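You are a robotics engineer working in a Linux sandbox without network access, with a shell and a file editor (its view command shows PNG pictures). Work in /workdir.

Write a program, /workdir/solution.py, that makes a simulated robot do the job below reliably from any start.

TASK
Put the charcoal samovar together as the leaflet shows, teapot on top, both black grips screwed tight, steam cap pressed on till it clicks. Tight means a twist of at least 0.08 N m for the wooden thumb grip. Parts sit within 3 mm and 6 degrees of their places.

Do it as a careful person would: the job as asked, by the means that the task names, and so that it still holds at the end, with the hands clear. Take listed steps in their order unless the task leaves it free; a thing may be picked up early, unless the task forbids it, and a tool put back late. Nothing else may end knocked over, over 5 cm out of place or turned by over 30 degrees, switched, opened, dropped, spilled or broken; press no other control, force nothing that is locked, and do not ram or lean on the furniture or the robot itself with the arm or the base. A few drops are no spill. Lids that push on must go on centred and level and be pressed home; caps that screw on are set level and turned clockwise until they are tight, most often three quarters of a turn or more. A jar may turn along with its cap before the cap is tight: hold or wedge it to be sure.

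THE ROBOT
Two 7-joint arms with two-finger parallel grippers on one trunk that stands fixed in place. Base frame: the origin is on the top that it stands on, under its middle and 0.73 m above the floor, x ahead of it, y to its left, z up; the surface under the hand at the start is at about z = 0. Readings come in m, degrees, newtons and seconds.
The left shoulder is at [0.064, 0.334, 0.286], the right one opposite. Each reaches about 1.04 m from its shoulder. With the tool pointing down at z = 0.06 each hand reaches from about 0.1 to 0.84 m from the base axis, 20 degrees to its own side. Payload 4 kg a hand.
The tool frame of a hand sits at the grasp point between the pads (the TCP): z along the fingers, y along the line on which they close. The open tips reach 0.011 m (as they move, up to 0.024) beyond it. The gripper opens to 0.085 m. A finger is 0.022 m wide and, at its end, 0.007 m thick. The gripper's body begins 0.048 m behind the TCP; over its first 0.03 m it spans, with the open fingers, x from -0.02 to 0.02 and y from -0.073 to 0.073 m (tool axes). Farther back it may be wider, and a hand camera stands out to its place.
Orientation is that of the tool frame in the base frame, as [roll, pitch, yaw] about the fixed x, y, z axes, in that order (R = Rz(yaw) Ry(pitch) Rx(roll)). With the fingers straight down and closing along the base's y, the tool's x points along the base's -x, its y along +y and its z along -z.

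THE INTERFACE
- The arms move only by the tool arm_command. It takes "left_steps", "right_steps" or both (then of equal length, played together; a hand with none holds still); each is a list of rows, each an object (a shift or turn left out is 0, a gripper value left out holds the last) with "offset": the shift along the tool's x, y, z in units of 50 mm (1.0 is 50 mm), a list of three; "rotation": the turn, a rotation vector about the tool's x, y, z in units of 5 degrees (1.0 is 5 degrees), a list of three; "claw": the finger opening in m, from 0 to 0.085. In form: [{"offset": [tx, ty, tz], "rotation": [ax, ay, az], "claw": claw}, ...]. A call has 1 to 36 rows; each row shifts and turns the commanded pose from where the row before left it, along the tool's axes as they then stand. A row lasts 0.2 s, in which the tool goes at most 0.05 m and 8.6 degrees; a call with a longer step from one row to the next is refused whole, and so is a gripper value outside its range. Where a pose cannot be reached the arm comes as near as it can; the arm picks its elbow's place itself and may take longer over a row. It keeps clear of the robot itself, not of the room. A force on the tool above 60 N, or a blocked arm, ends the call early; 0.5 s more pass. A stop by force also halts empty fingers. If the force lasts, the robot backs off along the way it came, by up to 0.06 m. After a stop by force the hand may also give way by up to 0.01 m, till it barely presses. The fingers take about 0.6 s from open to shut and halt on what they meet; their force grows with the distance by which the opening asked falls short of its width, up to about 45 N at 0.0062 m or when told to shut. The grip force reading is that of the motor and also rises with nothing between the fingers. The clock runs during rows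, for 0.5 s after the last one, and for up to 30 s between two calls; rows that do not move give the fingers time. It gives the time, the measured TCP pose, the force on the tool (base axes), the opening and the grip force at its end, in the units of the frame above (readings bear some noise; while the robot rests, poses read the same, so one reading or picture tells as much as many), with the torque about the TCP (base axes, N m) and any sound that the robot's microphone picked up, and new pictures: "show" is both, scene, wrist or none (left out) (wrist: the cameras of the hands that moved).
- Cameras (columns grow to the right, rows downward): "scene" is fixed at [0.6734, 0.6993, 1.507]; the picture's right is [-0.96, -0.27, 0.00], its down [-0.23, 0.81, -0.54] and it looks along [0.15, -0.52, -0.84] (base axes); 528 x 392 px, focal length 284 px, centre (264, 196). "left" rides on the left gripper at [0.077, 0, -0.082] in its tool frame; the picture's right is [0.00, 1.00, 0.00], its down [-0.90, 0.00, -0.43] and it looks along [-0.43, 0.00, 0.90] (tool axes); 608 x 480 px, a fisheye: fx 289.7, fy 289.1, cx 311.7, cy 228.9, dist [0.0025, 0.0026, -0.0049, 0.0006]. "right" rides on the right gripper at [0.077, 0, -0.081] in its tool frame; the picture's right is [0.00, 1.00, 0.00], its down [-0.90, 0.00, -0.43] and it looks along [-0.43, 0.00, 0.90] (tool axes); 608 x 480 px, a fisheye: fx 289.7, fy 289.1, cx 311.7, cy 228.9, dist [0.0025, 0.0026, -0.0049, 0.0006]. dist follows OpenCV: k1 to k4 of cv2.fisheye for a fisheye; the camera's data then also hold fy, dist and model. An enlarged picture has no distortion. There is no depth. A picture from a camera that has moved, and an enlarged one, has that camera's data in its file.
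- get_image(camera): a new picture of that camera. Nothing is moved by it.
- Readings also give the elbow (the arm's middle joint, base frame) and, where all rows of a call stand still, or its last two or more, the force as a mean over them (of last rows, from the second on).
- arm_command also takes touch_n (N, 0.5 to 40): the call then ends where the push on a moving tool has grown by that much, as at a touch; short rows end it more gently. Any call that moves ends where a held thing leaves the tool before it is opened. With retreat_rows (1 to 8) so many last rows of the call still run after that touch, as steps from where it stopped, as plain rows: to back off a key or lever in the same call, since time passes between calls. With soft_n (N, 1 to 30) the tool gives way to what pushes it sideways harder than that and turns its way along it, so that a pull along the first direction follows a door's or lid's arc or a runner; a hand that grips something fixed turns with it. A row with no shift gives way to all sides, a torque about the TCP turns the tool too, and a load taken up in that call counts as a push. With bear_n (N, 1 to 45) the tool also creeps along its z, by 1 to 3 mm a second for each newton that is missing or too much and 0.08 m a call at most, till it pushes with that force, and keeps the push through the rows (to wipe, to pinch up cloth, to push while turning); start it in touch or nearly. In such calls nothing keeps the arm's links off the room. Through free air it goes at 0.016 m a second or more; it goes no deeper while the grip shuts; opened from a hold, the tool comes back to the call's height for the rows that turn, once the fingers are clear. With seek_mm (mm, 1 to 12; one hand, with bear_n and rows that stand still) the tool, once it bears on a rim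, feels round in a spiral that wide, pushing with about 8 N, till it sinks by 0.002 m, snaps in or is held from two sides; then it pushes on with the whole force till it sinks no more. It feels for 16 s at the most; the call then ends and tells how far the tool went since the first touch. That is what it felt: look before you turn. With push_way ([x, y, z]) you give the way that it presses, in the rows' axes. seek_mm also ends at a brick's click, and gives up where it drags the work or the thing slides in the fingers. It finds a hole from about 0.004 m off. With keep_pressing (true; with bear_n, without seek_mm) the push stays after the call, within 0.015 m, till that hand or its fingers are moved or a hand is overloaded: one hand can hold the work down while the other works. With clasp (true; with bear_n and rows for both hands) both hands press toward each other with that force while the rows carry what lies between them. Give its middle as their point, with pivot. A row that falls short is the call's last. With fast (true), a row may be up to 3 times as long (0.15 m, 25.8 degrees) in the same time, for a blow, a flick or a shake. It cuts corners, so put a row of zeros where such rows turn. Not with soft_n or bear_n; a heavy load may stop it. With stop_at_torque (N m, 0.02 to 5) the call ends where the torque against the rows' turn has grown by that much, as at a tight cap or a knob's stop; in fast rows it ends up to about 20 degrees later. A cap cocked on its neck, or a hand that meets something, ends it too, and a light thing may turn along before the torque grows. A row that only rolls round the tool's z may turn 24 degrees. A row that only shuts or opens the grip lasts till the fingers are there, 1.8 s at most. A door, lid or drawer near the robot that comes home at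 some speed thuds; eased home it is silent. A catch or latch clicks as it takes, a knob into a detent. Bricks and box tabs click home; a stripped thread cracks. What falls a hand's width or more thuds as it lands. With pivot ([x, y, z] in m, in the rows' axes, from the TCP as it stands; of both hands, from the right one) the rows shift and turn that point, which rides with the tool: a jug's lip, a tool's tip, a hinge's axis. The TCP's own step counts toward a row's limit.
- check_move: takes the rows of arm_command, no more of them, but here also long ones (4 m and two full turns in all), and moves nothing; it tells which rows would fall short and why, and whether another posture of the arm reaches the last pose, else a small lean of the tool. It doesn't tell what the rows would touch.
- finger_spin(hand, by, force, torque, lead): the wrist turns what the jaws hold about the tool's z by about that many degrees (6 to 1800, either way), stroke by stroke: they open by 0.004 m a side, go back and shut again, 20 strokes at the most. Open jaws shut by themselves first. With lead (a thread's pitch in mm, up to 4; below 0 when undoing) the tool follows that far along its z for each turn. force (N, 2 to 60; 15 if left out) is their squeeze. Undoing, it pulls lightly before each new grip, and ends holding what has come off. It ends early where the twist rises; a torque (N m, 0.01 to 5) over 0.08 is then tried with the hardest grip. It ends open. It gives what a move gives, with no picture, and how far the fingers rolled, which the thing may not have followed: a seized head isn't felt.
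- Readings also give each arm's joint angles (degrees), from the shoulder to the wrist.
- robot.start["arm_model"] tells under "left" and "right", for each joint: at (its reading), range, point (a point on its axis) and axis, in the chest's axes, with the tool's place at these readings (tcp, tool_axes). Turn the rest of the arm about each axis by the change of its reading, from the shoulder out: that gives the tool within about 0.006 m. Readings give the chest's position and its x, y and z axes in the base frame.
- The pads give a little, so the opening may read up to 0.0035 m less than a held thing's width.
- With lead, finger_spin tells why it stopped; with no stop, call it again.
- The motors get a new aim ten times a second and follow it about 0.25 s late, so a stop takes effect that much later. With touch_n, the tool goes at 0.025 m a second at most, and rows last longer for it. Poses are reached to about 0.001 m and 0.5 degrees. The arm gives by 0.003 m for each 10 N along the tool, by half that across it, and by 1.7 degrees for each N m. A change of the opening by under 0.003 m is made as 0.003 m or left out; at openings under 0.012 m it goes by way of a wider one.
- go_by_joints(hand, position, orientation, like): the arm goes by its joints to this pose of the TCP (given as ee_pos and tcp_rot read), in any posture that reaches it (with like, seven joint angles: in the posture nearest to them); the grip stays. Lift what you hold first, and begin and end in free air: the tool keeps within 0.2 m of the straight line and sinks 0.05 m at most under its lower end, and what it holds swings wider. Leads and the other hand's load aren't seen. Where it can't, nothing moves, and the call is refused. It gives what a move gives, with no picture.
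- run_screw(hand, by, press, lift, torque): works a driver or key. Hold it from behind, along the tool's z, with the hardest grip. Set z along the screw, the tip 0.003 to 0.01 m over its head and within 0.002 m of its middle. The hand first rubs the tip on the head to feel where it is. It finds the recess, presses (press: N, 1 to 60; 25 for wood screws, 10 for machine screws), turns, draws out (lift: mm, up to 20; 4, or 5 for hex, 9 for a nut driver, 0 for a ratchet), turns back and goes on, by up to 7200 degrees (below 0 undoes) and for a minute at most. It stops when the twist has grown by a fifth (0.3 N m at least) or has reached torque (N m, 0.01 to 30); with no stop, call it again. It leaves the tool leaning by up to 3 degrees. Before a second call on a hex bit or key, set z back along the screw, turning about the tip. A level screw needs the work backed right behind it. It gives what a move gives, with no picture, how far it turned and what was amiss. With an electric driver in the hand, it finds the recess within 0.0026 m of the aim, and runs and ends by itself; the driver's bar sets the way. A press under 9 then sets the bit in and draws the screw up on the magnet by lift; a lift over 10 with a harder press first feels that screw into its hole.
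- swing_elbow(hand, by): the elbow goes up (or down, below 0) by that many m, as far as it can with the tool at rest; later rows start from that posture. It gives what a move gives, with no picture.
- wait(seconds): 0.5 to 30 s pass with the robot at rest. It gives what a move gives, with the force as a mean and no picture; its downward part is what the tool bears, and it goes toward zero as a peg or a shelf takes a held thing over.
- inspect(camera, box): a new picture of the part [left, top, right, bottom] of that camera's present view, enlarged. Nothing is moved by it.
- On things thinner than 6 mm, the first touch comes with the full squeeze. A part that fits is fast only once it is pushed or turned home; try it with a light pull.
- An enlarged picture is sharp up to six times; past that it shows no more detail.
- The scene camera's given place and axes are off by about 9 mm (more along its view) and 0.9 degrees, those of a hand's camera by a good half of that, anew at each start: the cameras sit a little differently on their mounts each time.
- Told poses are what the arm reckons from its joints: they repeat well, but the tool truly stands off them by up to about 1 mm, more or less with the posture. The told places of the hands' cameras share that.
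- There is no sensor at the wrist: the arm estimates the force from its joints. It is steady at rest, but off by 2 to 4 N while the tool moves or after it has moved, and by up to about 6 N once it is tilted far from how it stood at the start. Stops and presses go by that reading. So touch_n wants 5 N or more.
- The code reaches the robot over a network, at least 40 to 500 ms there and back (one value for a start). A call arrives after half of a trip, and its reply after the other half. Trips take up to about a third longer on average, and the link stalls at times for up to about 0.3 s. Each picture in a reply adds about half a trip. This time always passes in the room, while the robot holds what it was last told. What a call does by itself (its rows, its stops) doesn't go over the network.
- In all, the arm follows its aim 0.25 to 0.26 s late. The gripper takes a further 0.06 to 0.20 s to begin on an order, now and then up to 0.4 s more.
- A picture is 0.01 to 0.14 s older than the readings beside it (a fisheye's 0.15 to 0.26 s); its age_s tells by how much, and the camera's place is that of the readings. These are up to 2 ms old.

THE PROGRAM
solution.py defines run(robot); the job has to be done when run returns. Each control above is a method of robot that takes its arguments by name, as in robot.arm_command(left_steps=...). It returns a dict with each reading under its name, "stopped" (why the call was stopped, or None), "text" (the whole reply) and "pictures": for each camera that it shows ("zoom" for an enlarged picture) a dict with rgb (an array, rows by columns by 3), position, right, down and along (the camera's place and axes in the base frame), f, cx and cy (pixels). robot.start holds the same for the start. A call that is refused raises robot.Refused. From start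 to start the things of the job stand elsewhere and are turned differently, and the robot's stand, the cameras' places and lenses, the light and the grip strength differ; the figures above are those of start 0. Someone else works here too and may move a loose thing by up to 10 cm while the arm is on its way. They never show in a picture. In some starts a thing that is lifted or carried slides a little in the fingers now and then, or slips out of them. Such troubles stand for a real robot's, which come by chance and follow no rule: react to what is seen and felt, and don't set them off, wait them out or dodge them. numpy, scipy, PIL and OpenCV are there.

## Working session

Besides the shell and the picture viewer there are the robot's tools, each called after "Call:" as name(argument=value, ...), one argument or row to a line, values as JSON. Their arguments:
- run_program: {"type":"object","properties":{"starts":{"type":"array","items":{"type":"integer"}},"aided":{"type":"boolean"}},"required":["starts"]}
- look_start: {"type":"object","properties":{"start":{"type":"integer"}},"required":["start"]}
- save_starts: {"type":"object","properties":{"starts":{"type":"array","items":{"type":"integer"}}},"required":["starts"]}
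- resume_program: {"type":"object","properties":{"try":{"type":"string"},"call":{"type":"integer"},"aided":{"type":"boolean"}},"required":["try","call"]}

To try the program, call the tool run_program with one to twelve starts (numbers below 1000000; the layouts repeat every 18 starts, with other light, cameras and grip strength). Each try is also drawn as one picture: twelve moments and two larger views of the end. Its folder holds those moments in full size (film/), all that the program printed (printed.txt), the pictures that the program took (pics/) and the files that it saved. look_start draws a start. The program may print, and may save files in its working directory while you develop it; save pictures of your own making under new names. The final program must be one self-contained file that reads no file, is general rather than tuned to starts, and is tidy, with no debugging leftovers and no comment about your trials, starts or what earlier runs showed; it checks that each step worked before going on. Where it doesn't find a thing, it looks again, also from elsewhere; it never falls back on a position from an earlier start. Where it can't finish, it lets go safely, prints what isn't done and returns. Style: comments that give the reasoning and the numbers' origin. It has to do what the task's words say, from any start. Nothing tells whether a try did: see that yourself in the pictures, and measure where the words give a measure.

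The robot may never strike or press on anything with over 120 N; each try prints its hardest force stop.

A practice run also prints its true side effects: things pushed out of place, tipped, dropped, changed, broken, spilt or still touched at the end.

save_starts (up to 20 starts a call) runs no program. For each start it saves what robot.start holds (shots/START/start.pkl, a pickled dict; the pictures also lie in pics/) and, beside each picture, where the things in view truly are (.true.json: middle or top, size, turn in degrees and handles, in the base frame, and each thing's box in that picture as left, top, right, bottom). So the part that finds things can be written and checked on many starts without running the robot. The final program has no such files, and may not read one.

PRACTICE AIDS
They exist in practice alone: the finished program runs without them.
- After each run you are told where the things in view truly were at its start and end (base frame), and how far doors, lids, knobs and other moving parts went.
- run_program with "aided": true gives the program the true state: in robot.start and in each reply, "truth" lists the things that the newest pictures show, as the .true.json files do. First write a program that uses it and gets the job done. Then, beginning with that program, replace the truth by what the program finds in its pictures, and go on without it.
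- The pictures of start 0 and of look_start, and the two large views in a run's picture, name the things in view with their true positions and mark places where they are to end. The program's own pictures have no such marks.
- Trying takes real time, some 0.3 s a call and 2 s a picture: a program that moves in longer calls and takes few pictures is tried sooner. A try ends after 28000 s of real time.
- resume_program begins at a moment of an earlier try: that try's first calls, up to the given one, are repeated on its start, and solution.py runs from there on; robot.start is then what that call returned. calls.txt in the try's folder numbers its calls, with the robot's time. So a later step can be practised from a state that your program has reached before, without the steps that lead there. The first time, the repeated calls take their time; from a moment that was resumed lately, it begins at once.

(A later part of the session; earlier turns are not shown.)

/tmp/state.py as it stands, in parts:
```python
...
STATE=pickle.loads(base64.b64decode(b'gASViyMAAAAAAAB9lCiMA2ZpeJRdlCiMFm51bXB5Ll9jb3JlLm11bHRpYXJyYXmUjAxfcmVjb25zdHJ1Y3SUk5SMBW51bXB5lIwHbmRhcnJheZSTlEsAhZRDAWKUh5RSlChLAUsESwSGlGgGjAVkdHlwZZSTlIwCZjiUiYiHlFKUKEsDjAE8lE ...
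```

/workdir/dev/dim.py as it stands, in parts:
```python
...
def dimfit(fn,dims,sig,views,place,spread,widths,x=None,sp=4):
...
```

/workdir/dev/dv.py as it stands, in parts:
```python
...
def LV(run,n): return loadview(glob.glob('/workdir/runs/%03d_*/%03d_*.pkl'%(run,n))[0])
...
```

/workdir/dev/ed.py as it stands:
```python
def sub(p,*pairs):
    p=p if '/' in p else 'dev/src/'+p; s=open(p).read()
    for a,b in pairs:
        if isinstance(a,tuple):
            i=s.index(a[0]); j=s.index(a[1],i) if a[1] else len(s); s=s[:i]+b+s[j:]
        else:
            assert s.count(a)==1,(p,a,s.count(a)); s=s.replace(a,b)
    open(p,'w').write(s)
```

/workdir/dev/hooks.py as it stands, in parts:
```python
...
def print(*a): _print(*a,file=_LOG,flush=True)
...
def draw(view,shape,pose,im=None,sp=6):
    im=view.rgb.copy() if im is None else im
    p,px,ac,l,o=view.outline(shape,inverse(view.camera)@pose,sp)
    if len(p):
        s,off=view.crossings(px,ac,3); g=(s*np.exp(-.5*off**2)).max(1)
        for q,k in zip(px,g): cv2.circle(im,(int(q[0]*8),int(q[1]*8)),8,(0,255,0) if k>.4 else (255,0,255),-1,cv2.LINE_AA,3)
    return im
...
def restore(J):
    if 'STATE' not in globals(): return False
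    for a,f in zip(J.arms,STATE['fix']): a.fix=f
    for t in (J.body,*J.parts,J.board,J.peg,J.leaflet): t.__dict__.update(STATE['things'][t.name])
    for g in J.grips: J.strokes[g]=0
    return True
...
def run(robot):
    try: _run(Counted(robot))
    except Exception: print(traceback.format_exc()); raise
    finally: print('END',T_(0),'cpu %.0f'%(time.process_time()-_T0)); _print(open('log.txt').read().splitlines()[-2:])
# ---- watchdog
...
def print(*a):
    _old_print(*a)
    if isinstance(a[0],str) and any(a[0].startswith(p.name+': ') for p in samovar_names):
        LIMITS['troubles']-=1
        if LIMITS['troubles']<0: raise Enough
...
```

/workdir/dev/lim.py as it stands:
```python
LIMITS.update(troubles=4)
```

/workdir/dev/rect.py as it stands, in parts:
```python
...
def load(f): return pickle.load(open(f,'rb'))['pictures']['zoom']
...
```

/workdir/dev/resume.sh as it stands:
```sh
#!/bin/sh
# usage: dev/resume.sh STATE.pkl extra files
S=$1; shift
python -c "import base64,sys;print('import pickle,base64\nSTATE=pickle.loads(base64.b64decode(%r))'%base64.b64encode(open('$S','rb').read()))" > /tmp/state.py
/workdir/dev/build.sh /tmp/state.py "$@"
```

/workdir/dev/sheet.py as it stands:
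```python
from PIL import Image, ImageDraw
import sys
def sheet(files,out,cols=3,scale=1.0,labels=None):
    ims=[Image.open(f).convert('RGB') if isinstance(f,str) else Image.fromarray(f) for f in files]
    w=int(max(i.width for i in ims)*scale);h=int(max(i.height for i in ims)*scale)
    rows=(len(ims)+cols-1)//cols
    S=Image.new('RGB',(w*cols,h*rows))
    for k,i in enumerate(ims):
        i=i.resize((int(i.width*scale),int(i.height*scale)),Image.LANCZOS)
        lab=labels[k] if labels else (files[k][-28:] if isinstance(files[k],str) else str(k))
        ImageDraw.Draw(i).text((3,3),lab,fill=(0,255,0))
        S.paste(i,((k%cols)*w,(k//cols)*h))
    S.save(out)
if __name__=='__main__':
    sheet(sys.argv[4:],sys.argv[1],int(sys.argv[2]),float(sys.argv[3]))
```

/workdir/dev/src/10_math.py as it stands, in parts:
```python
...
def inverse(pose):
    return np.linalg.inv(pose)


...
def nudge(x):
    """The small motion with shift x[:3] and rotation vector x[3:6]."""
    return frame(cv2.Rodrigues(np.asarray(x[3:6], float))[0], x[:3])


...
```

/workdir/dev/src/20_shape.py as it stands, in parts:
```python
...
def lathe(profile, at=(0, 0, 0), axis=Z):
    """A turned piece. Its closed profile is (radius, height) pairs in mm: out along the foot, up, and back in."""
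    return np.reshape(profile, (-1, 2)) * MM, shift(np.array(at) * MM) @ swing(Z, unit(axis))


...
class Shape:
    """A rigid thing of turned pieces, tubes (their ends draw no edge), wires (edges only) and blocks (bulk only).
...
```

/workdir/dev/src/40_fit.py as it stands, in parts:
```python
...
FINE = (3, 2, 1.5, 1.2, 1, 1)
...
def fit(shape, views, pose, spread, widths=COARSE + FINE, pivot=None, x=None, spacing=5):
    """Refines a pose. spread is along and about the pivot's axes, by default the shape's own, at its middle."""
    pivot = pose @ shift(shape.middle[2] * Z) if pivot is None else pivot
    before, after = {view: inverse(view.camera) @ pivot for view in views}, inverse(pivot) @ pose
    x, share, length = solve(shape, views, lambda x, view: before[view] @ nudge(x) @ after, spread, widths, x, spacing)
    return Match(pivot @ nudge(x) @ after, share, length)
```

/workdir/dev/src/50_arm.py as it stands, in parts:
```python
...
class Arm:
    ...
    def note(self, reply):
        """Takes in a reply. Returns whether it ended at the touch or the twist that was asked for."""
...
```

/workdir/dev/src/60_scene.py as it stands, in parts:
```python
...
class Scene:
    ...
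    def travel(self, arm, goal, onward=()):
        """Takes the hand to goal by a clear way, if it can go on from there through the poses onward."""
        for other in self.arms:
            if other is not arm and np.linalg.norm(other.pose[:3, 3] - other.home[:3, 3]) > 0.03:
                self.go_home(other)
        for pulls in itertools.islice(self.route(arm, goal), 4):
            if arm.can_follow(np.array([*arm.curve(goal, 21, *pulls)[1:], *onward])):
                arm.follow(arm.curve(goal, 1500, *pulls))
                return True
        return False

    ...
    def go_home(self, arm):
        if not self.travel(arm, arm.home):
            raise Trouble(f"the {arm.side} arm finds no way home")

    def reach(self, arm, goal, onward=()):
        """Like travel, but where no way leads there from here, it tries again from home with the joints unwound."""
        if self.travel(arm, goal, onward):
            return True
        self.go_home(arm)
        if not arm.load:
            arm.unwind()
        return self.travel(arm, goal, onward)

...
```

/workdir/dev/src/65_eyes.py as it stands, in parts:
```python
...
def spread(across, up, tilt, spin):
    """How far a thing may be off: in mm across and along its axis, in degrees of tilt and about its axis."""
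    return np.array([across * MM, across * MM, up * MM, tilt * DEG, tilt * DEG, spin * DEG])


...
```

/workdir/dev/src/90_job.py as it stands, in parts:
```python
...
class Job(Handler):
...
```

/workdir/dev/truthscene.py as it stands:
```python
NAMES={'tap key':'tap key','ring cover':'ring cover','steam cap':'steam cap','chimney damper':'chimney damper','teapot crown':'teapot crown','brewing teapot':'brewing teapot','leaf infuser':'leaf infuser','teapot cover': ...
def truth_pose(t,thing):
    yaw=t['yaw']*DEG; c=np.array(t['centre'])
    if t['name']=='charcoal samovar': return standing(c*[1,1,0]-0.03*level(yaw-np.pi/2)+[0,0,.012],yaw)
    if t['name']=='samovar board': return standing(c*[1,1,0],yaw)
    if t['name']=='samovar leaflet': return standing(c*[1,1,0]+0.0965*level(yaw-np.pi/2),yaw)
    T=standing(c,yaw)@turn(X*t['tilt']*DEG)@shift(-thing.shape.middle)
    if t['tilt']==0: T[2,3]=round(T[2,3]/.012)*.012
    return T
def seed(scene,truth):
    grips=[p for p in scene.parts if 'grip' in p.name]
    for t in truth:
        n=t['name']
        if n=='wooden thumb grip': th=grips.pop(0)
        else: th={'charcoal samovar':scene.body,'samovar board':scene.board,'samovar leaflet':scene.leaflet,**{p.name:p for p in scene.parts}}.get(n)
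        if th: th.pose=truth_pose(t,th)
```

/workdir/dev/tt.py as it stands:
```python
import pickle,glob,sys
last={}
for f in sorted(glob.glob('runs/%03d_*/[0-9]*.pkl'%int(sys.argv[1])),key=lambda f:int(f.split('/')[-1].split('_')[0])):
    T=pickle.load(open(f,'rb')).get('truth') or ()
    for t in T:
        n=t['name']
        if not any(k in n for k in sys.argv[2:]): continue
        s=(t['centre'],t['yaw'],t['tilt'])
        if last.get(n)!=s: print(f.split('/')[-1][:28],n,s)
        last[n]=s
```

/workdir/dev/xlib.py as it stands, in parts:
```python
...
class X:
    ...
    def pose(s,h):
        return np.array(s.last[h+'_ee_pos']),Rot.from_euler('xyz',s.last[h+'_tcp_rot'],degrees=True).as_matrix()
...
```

```bash
cd /workdir; cut -c1-190 runs/021_start7/log.txt | grep -v "spot none" | head -120
```

```text
t613 call 285 ADVANCE steam cap
Traceback (most recent call last):
  File "solution.py", line 2018, in run
    try: _run(Counted(robot))
         ~~~~^^^^^^^^^^^^^^^^
  File "solution.py", line 1856, in run
    job.assemble()
    ~~~~~~~~~~~~^^
  File "solution.py", line 1850, in assemble
    self.persist(part.name, lambda: self.advance(part), lambda: part.done)
    ~~~~~~~~~~~~^^^^^^^^^^^^^^^^^^^^^^^^^^^^^^^^^^^^^^^^^^^^^^^^^^^^^^^^^^
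  File "solution.py", line 1922, in <lambda>
    setattr(cls,name,lambda *a,**k:f(old,*a,**k))
                                   ~^^^^^^^^^^^^
  File "solution.py", line 2009, in _
    if not(name in [p.name for p in self.parts] and finished()): old(self,name,step,finished)
                                                                 ~~~^^^^^^^^^^^^^^^^^^^^^^^^^
  File "solution.py", line 1837, in persist
    step()
    ~~~~^^
  File "solution.py", line 1850, in <lambda>
    self.persist(part.name, lambda: self.advance(part), lambda: part.done)
                                    ~~~~~~~~~~~~^^^^^^
  File "solution.py", line 1922, in <lambda>
    setattr(cls,name,lambda *a,**k:f(old,*a,**k))
                                   ~^^^^^^^^^^^^
  File "solution.py", line 2039, in _
    old(self,part)
    ~~~^^^^^^^^^^^
  File "solution.py", line 1922, in <lambda>
    setattr(cls,name,lambda *a,**k:f(old,*a,**k))
                                   ~^^^^^^^^^^^^
  File "solution.py", line 1983, in _
    save_state(self,part.name); print(T_(self),'call',_CALLS[0],'ADVANCE',part.name); old(self,part)
                                                                                      ~~~^^^^^^^^^^^
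  File "solution.py", line 1817, in advance
    self.press(part)
    ~~~~~~~~~~^^^^^^
  File "solution.py", line 1774, in press
    arm, tool = self.stand_over(point, lambda arm: [heading(point - arm.shoulder)])
                ~~~~~~~~~~~~~~~^^^^^^^^^^^^^^^^^^^^^^^^^^^^^^^^^^^^^^^^^^^^^^^^^^^^
  File "solution.py", line 1727, in stand_over
    if np.isfinite(cost) and self.reach(arm, raised(tool, 45 * MM), [tool]):
                             ~~~~~~~~~~^^^^^^^^^^^^^^^^^^^^^^^^^^^^^^^^^^^^
  File "solution.py", line 1922, in <lambda>
    setattr(cls,name,lambda *a,**k:f(old,*a,**k))
                                   ~^^^^^^^^^^^^
  File "solution.py", line 1973, in _
    r=old(self,arm,goal,onward)
  File "solution.py", line 985, in reach
    if self.travel(arm, goal, onward):
       ~~~~~~~~~~~^^^^^^^^^^^^^^^^^^^
  File "solution.py", line 966, in travel
    self.go_home(other)
    ~~~~~~~~~~~~^^^^^^^
  File "solution.py", line 980, in go_home
    if not self.travel(arm, arm.home):
           ~~~~~~~~~~~^^^^^^^^^^^^^^^
  File "solution.py", line 966, in travel
    self.go_home(other)
    ~~~~~~~~~~~~^^^^^^^
  File "solution.py", line 980, in go_home
    if not self.travel(arm, arm.home):
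           ~~~~~~~~~~~^^^^^^^^^^^^^^^
  File "solution.py", line 966, in travel
    self.go_home(other)
    ~~~~~~~~~~~~^^^^^^^
  File "solution.py", line 980, in go_home
    if not self.travel(arm, arm.home):
           ~~~~~~~~~~~^^^^^^^^^^^^^^^
  File "solution.py", line 966, in travel
    self.go_home(other)
    ~~~~~~~~~~~~^^^^^^^
  File "solution.py", line 980, in go_home
    if not self.travel(arm, arm.home):
           ~~~~~~~~~~~^^^^^^^^^^^^^^^
  File "solution.py", line 966, in travel
    self.go_home(other)
    ~~~~~~~~~~~~^^^^^^^
  File "solution.py", line 980, in go_home
    if not self.travel(arm, arm.home):
           ~~~~~~~~~~~^^^^^^^^^^^^^^^
  File "solution.py", line 966, in travel
    self.go_home(other)
    ~~~~~~~~~~~~^^^^^^^
  File "solution.py", line 980, in go_home
    if not self.travel(arm, arm.home):
           ~~~~~~~~~~~^^^^^^^^^^^^^^^
  File "solution.py", line 966, in travel
    self.go_home(other)
    ~~~~~~~~~~~~^^^^^^^
  File "solution.py", line 980, in go_home
    if not self.travel(arm, arm.home):
           ~~~~~~~~~~~^^^^^^^^^^^^^^^
  File "solution.py", line 966, in travel
    self.go_home(other)
    ~~~~~~~~~~~~^^^^^^^
  File "solution.py", line 980, in go_home
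    if not self.travel(arm, arm.home):
           ~~~~~~~~~~~^^^^^^^^^^^^^^^
  File "solution.py", line 966, in travel
    self.go_home(other)
    ~~~~~~~~~~~~^^^^^^^
  File "solution.py", line 980, in go_home
    if not self.travel(arm, arm.home):
           ~~~~~~~~~~~^^^^^^^^^^^^^^^
  File "solution.py", line 966, in travel
    self.go_home(other)
    ~~~~~~~~~~~~^^^^^^^
  File "solution.py", line 980, in go_home
    if not self.travel(arm, arm.home):
           ~~~~~~~~~~~^^^^^^^^^^^^^^^
  File "solution.py", line 966, in travel
    self.go_home(other)
    ~~~~~~~~~~~~^^^^^^^
  File "solution.py", line 980, in go_home
    if not self.travel(arm, arm.home):
           ~~~~~~~~~~~^^^^^^^^^^^^^^^
  File "solution.py", line 966, in travel
    self.go_home(other)
```

```bash
cd /workdir && python - <<'E'
exec(open('dev/ed.py').read())
sub('60_scene.py',('''        for other in self.arms:
            if other is not arm and np.linalg.norm(other.pose[:3, 3] - other.home[:3, 3]) > 0.03:
                self.go_home(other)
        for pulls''','''        for pulls'''),
('''        """Like travel, but where no way leads there from here, it tries again from home with the joints unwound."""
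''','''        """Travels with the other arm out of the way. If no way leads there, it tries again from home, unwound."""
        for other in self.arms:
            if other is not arm and np.linalg.norm(other.pose[:3, 3] - other.home[:3, 3]) > 0.03:
                self.go_home(other)
'''))
sub('dev/hooks.py',("    for a,f in zip(J.arms,STATE['fix']): a.fix=f\n","    for a,f in zip(J.arms,STATE['fix']): a.fix=f; a.note(_START[0])\n"),
("    except Exception: print(traceback.format_exc()); raise\n","    except Exception: print(traceback.format_exc()[-2500:])\n"),
("_print(open('log.txt').read().splitlines()[-2:])","_print([l[:150] for l in open('log.txt').read().splitlines()[-2:]])"))
E
dev/resume.sh runs/019_start7/state_285_steam_cap.pkl dev/truthscene.py dev/hooks.py dev/lim.py
```

```text
2044 solution.py
```

Call:
resume_program(
  try="019_start7",
  call=285,
  aided=true,
)

```text
start 7: the program ran to its end; ended at 931 s after 183 calls; force stops 0; side effects: none; picture: runs/022_start7/film.png
truly, at the start (base frame, m): charcoal samovar middle [0.488, -0.152, 0.112], turned -141.0 degrees; tap key middle [0.658, -0.022, 0.042], turned -120.0 degrees; ring cover middle [0.636, -0.306, 0.025], turned 133.0 degrees; chimney damper middle [0.673, -0.468, 0.025], turned 66.0 degrees; teapot crown middle [0.235, 0.14, 0.035], turned -166.0 degrees; brewing teapot middle [0.315, -0.023, 0.045], turned 155.0 degrees; leaf infuser middle [0.44, 0.216, 0.031], turned -135.0 degrees; teapot cover middle [0.548, 0.053, 0.027], turned 76.0 degrees; wooden thumb grip middle [0.803, -0.21, 0.025], turned 106.0 degrees; wooden thumb grip middle [0.866, -0.277, 0.025], turned 174.0 degrees; steam cap middle [0.723, -0.101, 0.021], turned -95.0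 degrees; samovar leaflet middle [0.447, -0.474, 0.133], turned 130.0 degrees; samovar board middle [0.515, -0.097, 0.018], turned 133.0 degrees
truly, at the end (base frame, m): charcoal samovar middle [0.485, -0.15, 0.112], turned -141.0 degrees; tap key middle [0.442, -0.097, 0.12], turned -140.0 degrees; ring cover middle [0.504, -0.174, 0.184], turned -140.0 degrees; chimney damper middle [0.505, -0.174, 0.217], turned 59.0 degrees; teapot crown middle [0.506, -0.174, 0.22], turned -172.0 degrees; brewing teapot middle [0.506, -0.174, 0.27], turned -141.0 degrees; leaf infuser middle [0.505, -0.174, 0.285], turned -140.0 degrees; teapot cover middle [0.505, -0.175, 0.311], turned 70.0 degrees; wooden thumb grip middle [0.462, -0.21, 0.196], turned 100.0 degrees; wooden thumb grip middle [0.546, -0.139, 0.196], turned -177.0 degrees; steam cap middle [0.469, -0.132, 0.192], turned -86.0 degrees; samovar leaflet middle [0.447, -0.474, 0.133], turned 130.0 degrees
['The samovar is put together.', 'END t930 cpu 52']
```

```bash
cd /workdir; cut -c1-170 runs/022_start7/log.txt | grep -v "spot none" | head -100
```

```text
t613 call 285 ADVANCE steam cap
  sink True [ 0.6 -0.4  0.3] F [0.1, 0.5, 0.2] op 0.0
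    t 632.0 right STOP  ['heard: snap'] F [-3.9, -2.0, 14.4] op 0.0
  001_samovar_body sh 0.68 len 1755 d [ 0.4 -0.1  0. ] [ 0.   0.  -0.1] TRUE [ 0.4 -1.1] 0
  002_ring_cover sh 0.68 len 3249 d [-0.  -0.1 -0. ] [0. 0. 0.] TRUE [ 0. -1.  0.] tilt 0/0 dyaw -0
  sink False [-0.2  0.5 -0.3] F [-0.9, -0.3, -0.4] op 64.3
  004_samovar_body sh 0.55 len 1448 d [0.5 0.4 0. ] [ 0.   0.  -0.4] TRUE [ 0.3 -1.7] -0
  005_ring_cover sh 0.70 len 2928 d [0.5 0.2 0. ] [0.  0.  0.1] TRUE [-0. -1.  0.] tilt 0/0 dyaw -0
t668 call 315 ADVANCE chimney damper
t668 cpu 8 PLAN chimney damper right cost 1.53 w 14 lean 0 tip [-0. -0. 14.] seat
  007_examine_chimney_damper anew 0.89 1449 d [-0.2  0.   0. ] [-0. -0.  0.] TRUE [ 1. -0. -0.] tilt 0/0
  sink False [ 0.2  0.2 -0.2] F [0.8, 0.0, 0.0] op 27.5
  008_held_chimney_damper sh 0.82 len 1345 d [0.5 0.3 0.2] [ 0.6  0.1 -0. ] TRUE [ 0. -0. -1.] tilt 1/1
  010_samovar_body sh 0.54 len 979 d [-0.  -0.1 -0. ] [0.  0.  0.1] TRUE [ 0.2 -1.6] -0
  011_samovar_body sh 0.62 len 957 d [-0.6 -0.2 -0. ] [ 0.  0. -1.] TRUE [ 0.6 -1. ] -1
  013_held_chimney_damper sh 0.82 len 1349 d [ 0.2  0.  -0.3] [ 0.1  0.1 -0. ] TRUE [ 0. -0.  0.] tilt 0/0
  sink True [ 0.5  0.1 -0.3] F [-0.7, 0.9, -0.2] op 13.9
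  014_chimney_damper sh 0.64 len 2330 d [-0.2 -0.1  0.5] [0.1 0.3 0. ] TRUE [-0. -1. -0.] tilt 0/0
  MISFIT chimney damper aside 0.3 up 0.3 ang 0.2
t702 call 339 ADVANCE chimney damper
t702 call 339 ADVANCE teapot crown
t702 cpu 12 PLAN teapot crown right cost 1.03 w 58 lean 0 tip [-0. -0. 34.] seat
  016_examine_teapot_crown anew 0.67 1689 d [-0.3 -0.7  0. ] [-0. -0.  0.] TRUE [-0. -1.  0.] tilt 0/0
  sink False [ 0.2 -0.3  0.6] F [0.2, -0.4, -0.1] op 72.4
  017_held_teapot_crown sh 0.62 len 1939 d [-0.2  0.1  0.4] [ 0.4 -0.1 -0. ] TRUE [ 0. -1. -0.] tilt 1/0
  019_samovar_body sh 0.56 len 1076 d [0.5 0.3 0. ] [0. 0. 1.] TRUE [ 0.4 -1.6] -0
  020_samovar_body sh 0.61 len 393 d [-0.6 -0.1  0. ] [0.  0.  0.5] TRUE [ 0.8 -1.1] 0
  022_held_teapot_crown sh 0.60 len 1885 d [ 0.  -0.1 -0.1] [0.  0.1 0. ] TRUE [ 1. -1. -0.] tilt 0/0
  sink True [ 0.6  0.5 -0.4] F [0.6, -0.5, 0.8] op 58.1
  023_teapot_crown sh 0.54 len 3865 d [ 0.1 -0.5  0.3] [-0.4  0.6  0. ] TRUE [ 1. -0. -0.] tilt 0/0
  MISFIT teapot crown aside 1.0 up -0.1 ang 0.2
t740 call 363 ADVANCE teapot crown
t740 call 363 ADVANCE brewing teapot
t740 cpu 16 PLAN brewing teapot right cost 2.05 w 10 lean 0 tip [-60.   0.  19.] seat
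  025_examine_brewing_teapot anew 0.74 1107 d [ 0.6  0.8 -0. ] [ 0.  -0.  -0.2] TRUE [-0. -0. -0.] tilt 0/0 dyaw -0
  sink False [ 0.1 -0.1 -0. ] F [0.7, -0.1, -0.2] op 23.5
  027_held_brewing_teapot sh 0.76 len 1865 d [-0.4  0.1 -0.7] [-0.1 -1.1  0.2] TRUE [-0. -0. -0.] tilt 1/0 dyaw -0
  029_samovar_body sh 0.59 len 725 d [0.4 0.4 0. ] [ 0.   0.  -0.5] TRUE [ 0.7 -1.8] -0
  030_teapot_crown sh 0.50 len 1138 d [-0.1  0.4  0. ] [ 0.  0. -0.]
  033_held_brewing_teapot sh 0.70 len 1725 d [0.4 0.1 0.7] [-0.1  0.6 -0.2] TRUE [-1. -0.  0.] tilt 0/1 dyaw -0
  sink True [ 0.6  0.9 -0.3] F [0.4, 0.2, -2.5] op 9.9
  034_brewing_teapot sh 0.67 len 2970 d [0.6 1.1 0.4] [ 0.1 -0.4 -0.1] TRUE [-0. -1.  0.] tilt 1/0 dyaw -0
  MISFIT brewing teapot aside 1.0 up 0.4 ang 0.8
t794 call 391 ADVANCE brewing teapot
t794 call 391 ADVANCE leaf infuser
t794 cpu 23 PLAN leaf infuser right cost 4.18 w 51 lean 0 tip [-0. -0. 32.] seat
  036_examine_leaf_infuser anew 0.77 1510 d [-0.6 -0.8  0. ] [-0. -0.  0.] TRUE [ 0.  0. -0.] tilt 0/0
  sink False [ 0.  -0.1 -0.1] F [0.0, -0.1, -0.1] op 65.3
  037_held_leaf_infuser sh 0.90 len 2004 d [0.5 0.1 0.2] [ 0.  -0.1  0. ] TRUE [-0.  0. -0.] tilt 0/0
  038_samovar_body sh 0.45 len 1249 d [-0.8 -0.6  0. ] [0.  0.  0.3] TRUE [ 1.  -0.8] 0
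  039_brewing_teapot sh 0.62 len 4537 d [-0.1  0.1  0. ] [ 0.  0. -0.] TRUE [-0. -1. -0.] tilt 0/0 dyaw -0
  041_held_leaf_infuser sh 0.84 len 1877 d [ 0.1 -0.  -0.1] [-0.   0.1 -0. ] TRUE [-0. -0.  0.] tilt 0/0
  sink False [-0.6  0.8 -0.4] F [-0.1, -0.4, 0.5] op 50.7
  042_leaf_infuser sh 0.83 len 3633 d [ 0.  -0.7  0.5] [-0.2  0.2  0. ] TRUE [ 1. -0. -0.] tilt 0/0
  MISFIT leaf infuser aside 0.6 up 0.1 ang 0.1
t833 call 414 ADVANCE leaf infuser
t833 call 414 ADVANCE teapot cover
t833 cpu 28 PLAN teapot cover right cost 1.40 w 14 lean 0 tip [-0. -0. 18.] seat
  044_examine_teapot_cover anew 0.79 1106 d [-0.  -0.1  0. ] [-0.  0.  0.] TRUE [ 0. -0. -0.] tilt 0/0
  sink False [ 0.1 -0.4  0.3] F [0.6, -0.8, -0.5] op 27.5
  045_held_teapot_cover sh 0.83 len 1264 d [0.5 0.2 0.4] [ 0.2 -0.  -0. ] TRUE [-0. -1.  0.] tilt 0/0
  046_samovar_body sh 0.54 len 1423 d [0.4 0.2 0. ] [0. 0. 0.] TRUE [ 0.8 -1.2] 0
  047_leaf_infuser sh 0.91 len 2971 d [0.2 0.1 0. ] [ 0.  0. -0.] TRUE [ 1. -1. -1.] tilt 0/0
  049_held_teapot_cover sh 0.78 len 1185 d [ 0. -0. -0.] [-0.1  0.   0. ] TRUE [-0. -0.  0.] tilt 0/0
  sink True [-0.  -0.2 -0.6] F [0.3, 0.0, -1.5] op 13.9
  050_teapot_cover sh 0.67 len 2204 d [-0.1 -0.6  0.7] [-0.2  0.2 -0. ] TRUE [-0. -0. -0.] tilt 0/0
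  MISFIT teapot cover aside 0.8 up 0.1 ang 0.2
t869 call 437 ADVANCE teapot cover
  052_samovar_body sh 0.57 len 1415 d [0.4 0.1 0. ] [0. 0. 0.] TRUE [ 0.5 -1.5] 0
  053_brewing_teapot sh 0.55 len 2102 d [-0.3  0.1  0. ] [0. 0. 0.] TRUE [-0. -1. -0.] tilt 0/0 dyaw 0
  055_samovar_body sh 0.54 len 1388 d [-0.   0.1  0. ] [ 0.   0.  -0.1] TRUE [ 0.6 -1.6] 0
  056_tap_key sh 0.49 len 747 d [-0.5 -0.2 -0. ] [ 0.  0. -0.] TRUE [-0. -0. -0.] tilt 0/0 dyaw 180
  sink False [-0.6 -0.5  0. ] F [0.0, -0.2, -1.7] op 49.3
  058_samovar_body sh 0.54 len 1324 d [-0.2 -0.4  0. ] [0. 0. 0.] TRUE [ 0.6 -1.1] 0
  059_tap_key sh 0.52 len 674 d [-0.   0.2 -0. ] [ 0.  0. -0.] TRUE [-0.  0. -0.] tilt 0/0 dyaw 180
The samovar is put together.
END t930 cpu 52
```

View /workdir/runs/022_start7/film.png

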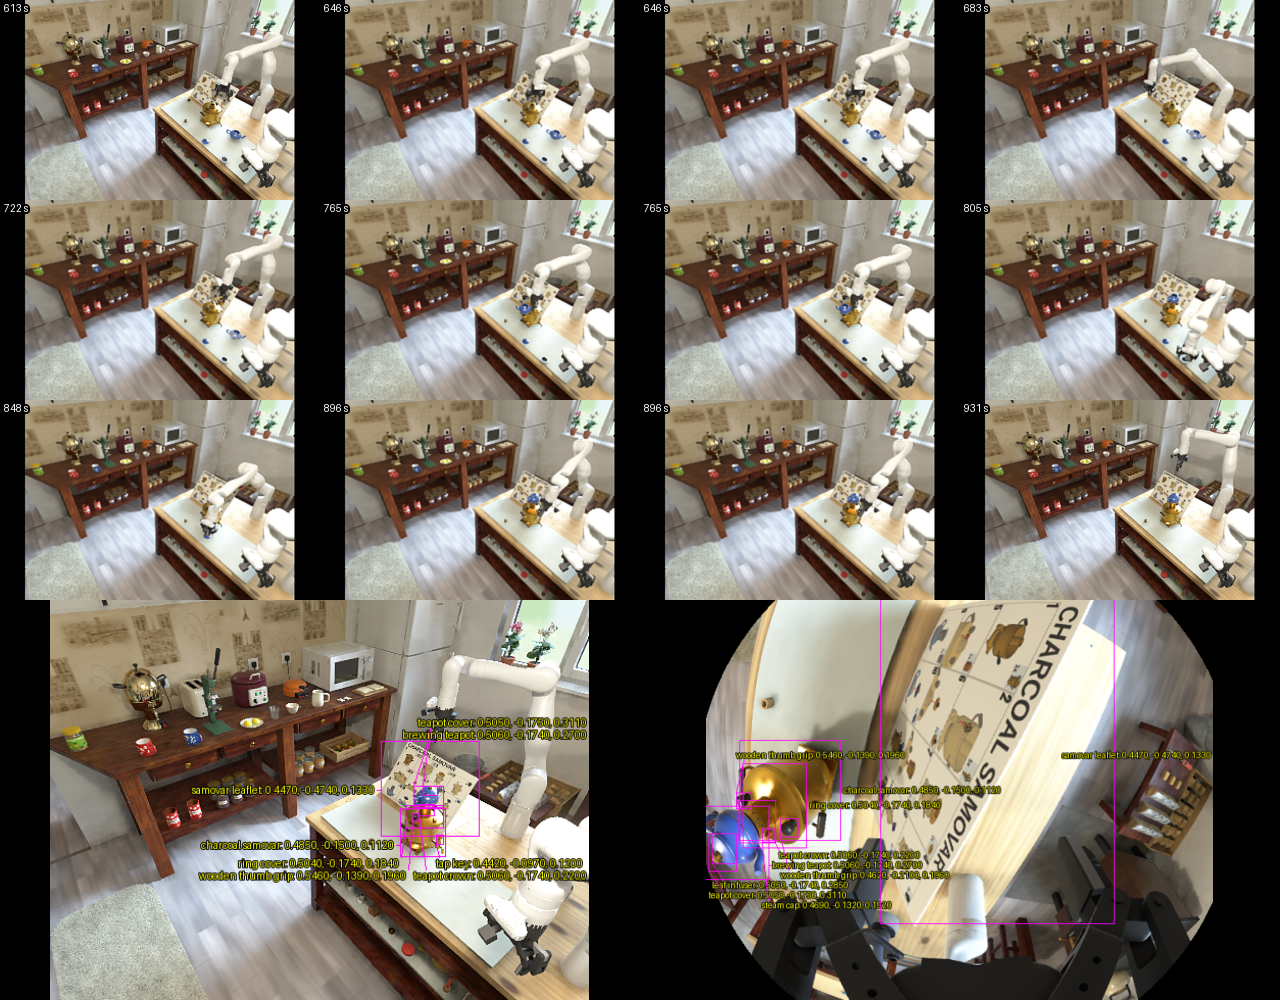

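```bash
cd /workdir; cd runs/022_start7 && python /workdir/dev/sheet.py /workdir/viz/a.png 4 0.55 001*.jpg 011*.jpg 020*.jpg 023*.jpg 030*.jpg 038*.jpg 039*.jpg 052*.jpg 054*.jpg 056*.jpg 057*.jpg 060*.jpg
```

```text
(no output)
```

View /workdir/viz/a.png

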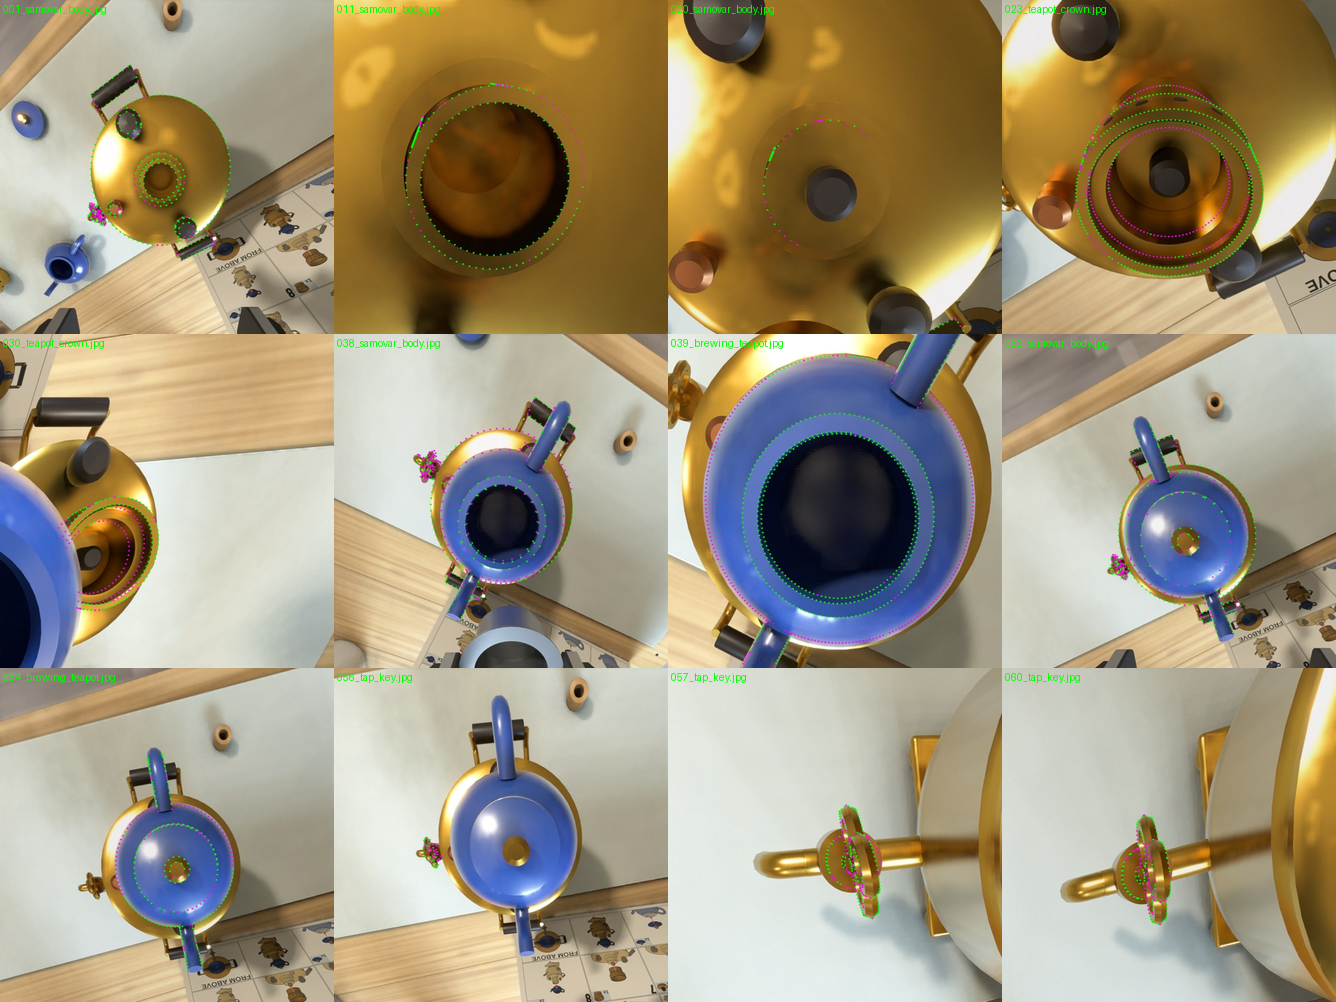

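```bash
cd /workdir && cat dev/dim.py; cat > dev/t25.py <<'E'
exec(open('dev/dv.py').read())
ims=[]
for run,k in ((22,16),(22,17),(22,23),(22,24),(22,25),(22,34),(22,35),(22,39)):
    v=LV(run,k); ims.append(cv2.imread(glob.glob('runs/%03d_*/%03d_*.jpg'%(run,k))[0])[...,::-1].copy())
sheet(ims,'viz/a.png',4,0.75)
E
python dev/t25.py
```

```text
exec(open('/workdir/dev/dv.py').read())
from scipy.spatial import cKDTree
def dimfit(fn,dims,sig,views,place,spread,widths,x=None,sp=4):
    keys=[k for k in dims if sig.get(k,1)>0]; d=dict(dims); d0=dict(dims)
    spread=np.array(spread,float); x=np.zeros(len(spread)) if x is None else np.array(x); loose=np.flatnonzero(spread)
    S=np.r_[spread[loose],[sig.get(k,1) for k in keys]]
    for w in widths:
        sh=fn(**d); shs=[fn(**{**d,k:d[k]+0.002}) for k in keys]
        N=np.diag(S**-2.); g=-np.r_[x[loose],[d[k]-d0[k] for k in keys]]/S**2; rep=[]
        for v in views:
            T=place(x,v); p,px,ac,l,o=v.outline(sh,T,sp)
            if not len(p): continue
            s,off=v.crossings(px,ac,int(2.5*w+1)); near=s*np.exp(-.5*(off/w)**2)
            if w<2: near=near*(near==near.max(1,keepdims=True))
            W=near.sum(1); m=(near*off).sum(1)/(W+1e-9); W=l*W/(W+.3)/max(1,w/2)**2
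            J=[((v.pixels(carry(place(x+1e-5*np.eye(len(x))[i],v),p))-px)*ac).sum(1)/1e-5 for i in loose]
            for s2 in shs:
                p2,px2,*_=v.outline(s2,T,sp); dd,i=cKDTree(p2).query(p); J.append(((px2[i]-px)*ac).sum(1)/0.002*(dd<2e-5))
            J=np.array(J).T; N+=J.T@(J*W[:,None]); g+=J.T@(W*m); rep.append('%.2f/%.2f'%(W.sum()/l.sum(),np.sqrt(W@m**2/W.sum())))
        dx=np.linalg.solve(N,g); x[loose]+=dx[:len(loose)]
        for k,e in zip(keys,dx[len(loose):]): d[k]+=e
    sd=np.sqrt(np.diag(np.linalg.inv(N)))[len(loose):]
    print(' '.join(rep)); print(', '.join('%s=%.2f(%.2f)'%(k,d[k],s) for k,s in zip(keys,sd)))
    return x,d
def mask_fingers(v):
    pass
```

View /workdir/viz/a.png

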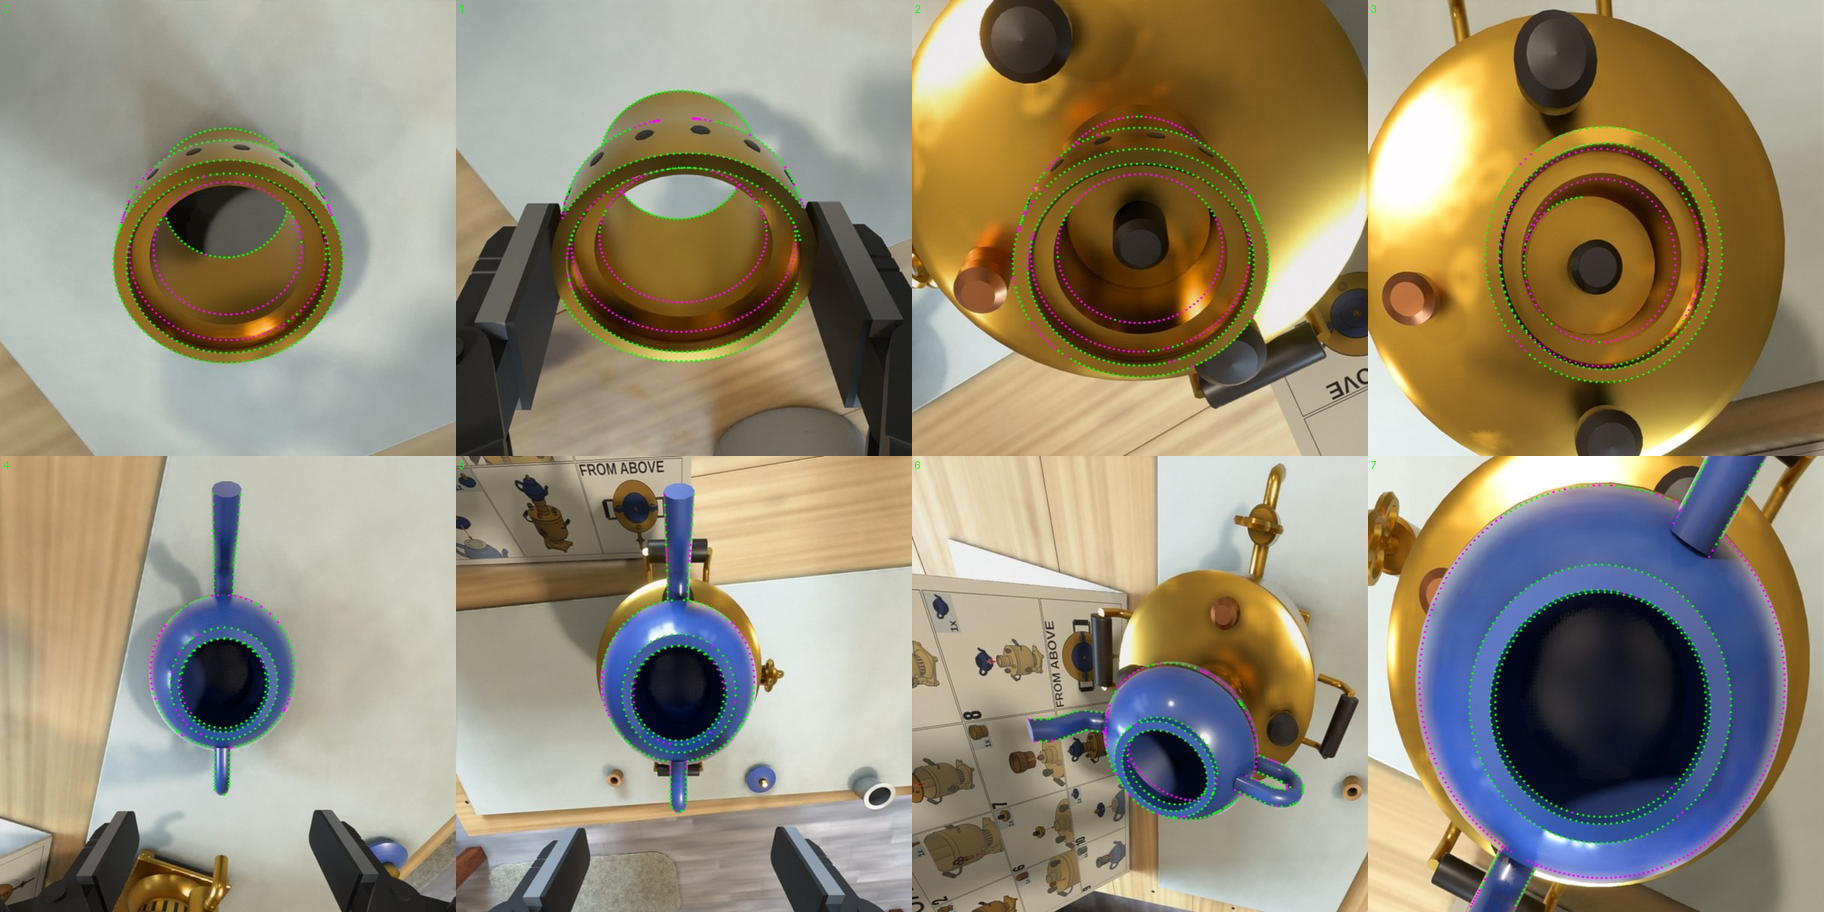

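```bash
cd /workdir && cat > dev/t25.py <<'E'
exec(open('dev/dim.py').read())
class R: pass
r=R(); r.start=pickle.load(open('shots/7/start.pkl','rb')); S=Job(r); N={t.name:t for t in (S.body,*S.parts)}
def block_(v,me):
    v.blockers=[(N[n].shape,inverse(v.camera)@p) for n,p in v.d['things']+v.d['held'] if n in N and n!=me]
ims=[]
def go(name,ks,fn,dims,sig):
    vs=[LV(22,k) for k in ks]
    for v in vs: block_(v,name)
    idx={v:i for i,v in enumerate(vs)}
    place=lambda x,v: inverse(v.camera)@v.d['pose']@nudge(x[6*idx[v]:6*idx[v]+6])
    x,d=dimfit(fn,dims,sig,vs,place,np.tile(spread(.5,.3,.3,0),len(vs)),(3,3,2,2,1.5,1.5,1,1,1))
    for v in vs: ims.append(draw(v,fn(**d),v.camera@place(x,v)))
    print([round(fit(fn(**d),[v],v.d['pose'],spread(1,1,1,1),FINE).share,2) for v in vs])
go('teapot crown',(16,17,23,24),lambda ri,zs,ro,rt,rb:Shape([lathe([rb,0,23.5,0,23.5,18,29,30,29,46,rt,46,ro,zs,ri,zs,ri,1])]),dict(ri=19.9,zs=40,ro=24.8,rt=25.7,rb=20.8),dict(rb=.3))
tub=N['brewing teapot'].shape.tubes
go('brewing teapot',(25,34,35,39),lambda a,b,c,d,e,zb,zn:Shape([lathe([0,0,24,0,24,4,30,10,a,20,b,zb,c,40,d,48,e,53.5,26,59,26,64,21.9,64,21.9,zn,38,36,38,25,0,5])],tub),dict(a=39.3,b=43.8,c=41.2,d=37.5,e=33.5,zb=33,zn=57),dict(zb=2))
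sheet(ims,'viz/a.png',4,0.7)
E
OMP_NUM_THREADS=1 python dev/t25.py
```

```text
0.71/0.40 0.67/0.46 0.64/0.45 0.71/0.45
ri=20.45(0.01), zs=40.01(0.03), ro=25.05(0.01), rt=25.71(0.01), rb=20.18(0.04)
[np.float64(0.85), np.float64(0.78), np.float64(0.75), np.float64(0.86)]
0.62/0.66 0.63/0.75 0.66/0.55 0.73/0.42
a=38.56(0.11), b=43.08(0.03), c=41.47(0.41), d=38.10(0.12), e=33.50(1.00), zb=37.53(0.14), zn=57.06(0.08)
[np.float64(0.68), np.float64(0.67), np.float64(0.76), np.float64(0.88)]
```

View /workdir/viz/a.png

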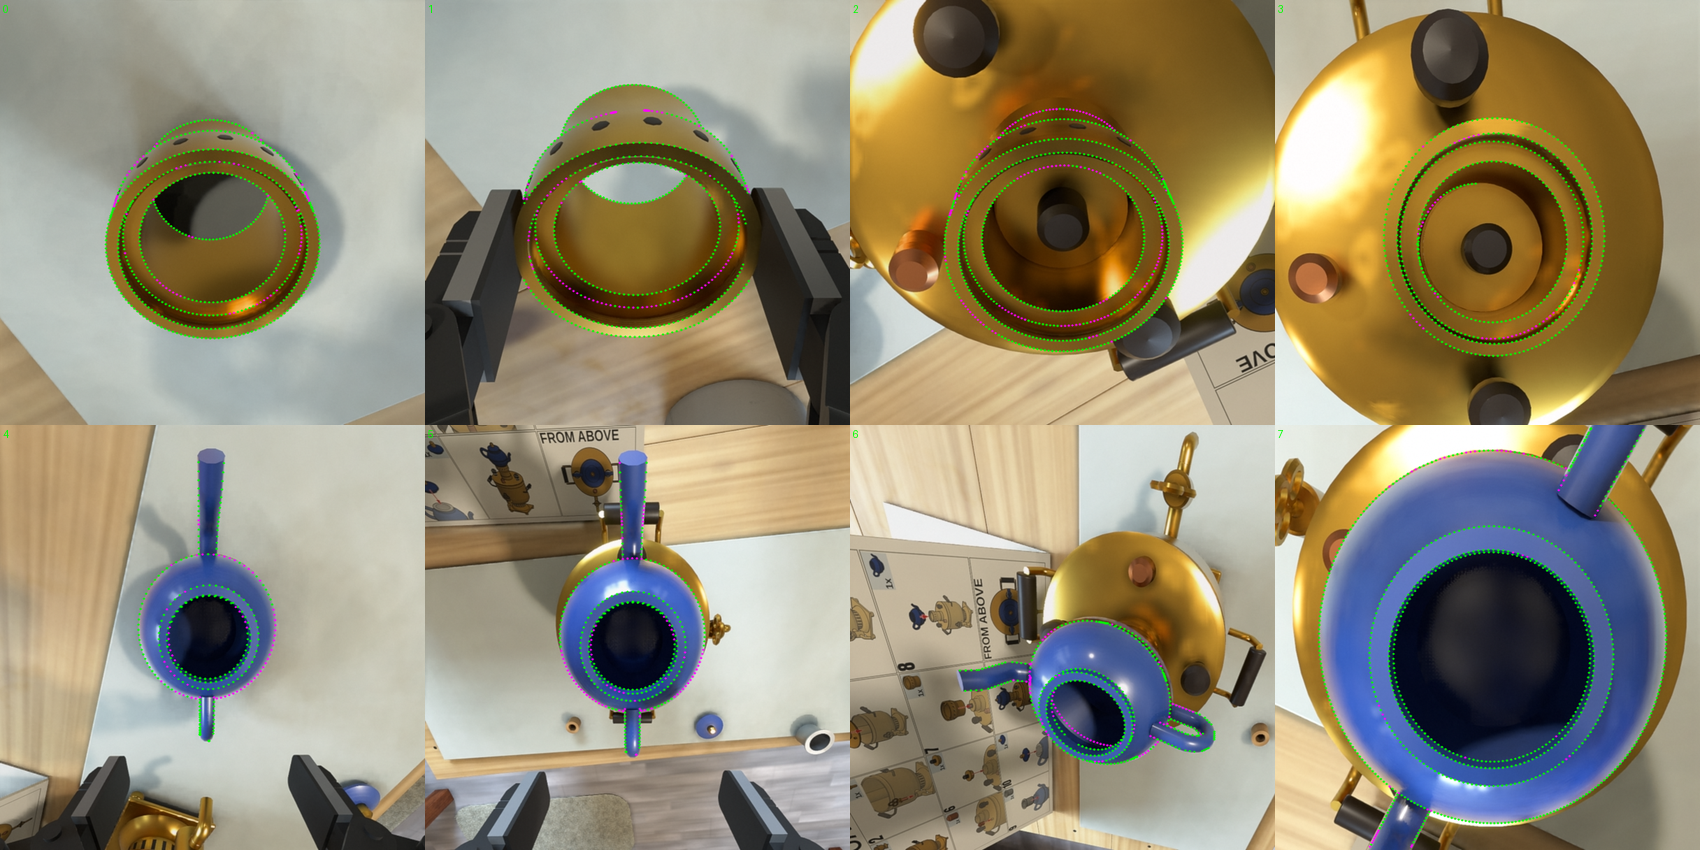

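```bash
cd /workdir && python - <<'E'
s=open('dev/t25.py').read()
s=s[:s.index("go('teapot crown'")]+'''tub=N['brewing teapot'].shape.tubes
go('brewing teapot',(25,27,33,34,35,39,54),lambda a,b,c,d,e,f:Shape([lathe([0,0,24,0,24,4,30,10,a,20,b,27,c,34,d,41,e,48,f,53.5,26,59,26,64,21.9,64,21.9,57,38,36,38,25,0,5])],tub),dict(a=39,b=42.2,c=43.3,d=42,e=38,f=33.3),dict())
sheet(ims,'viz/a.png',4,0.6)
'''
open('dev/t25.py','w').write(s)
E
OMP_NUM_THREADS=1 python dev/t25.py
```

```text
0.62/0.56 0.32/0.93 0.31/0.89 0.61/0.71 0.64/0.54 0.73/0.36 0.71/0.47
a=39.00(1.00), b=43.09(0.08), c=43.38(0.03), d=42.21(0.01), e=37.03(0.19), f=33.40(0.08)
[np.float64(0.7), np.float64(0.3), np.float64(0.3), np.float64(0.66), np.float64(0.75), np.float64(0.9), np.float64(0.84)]
```

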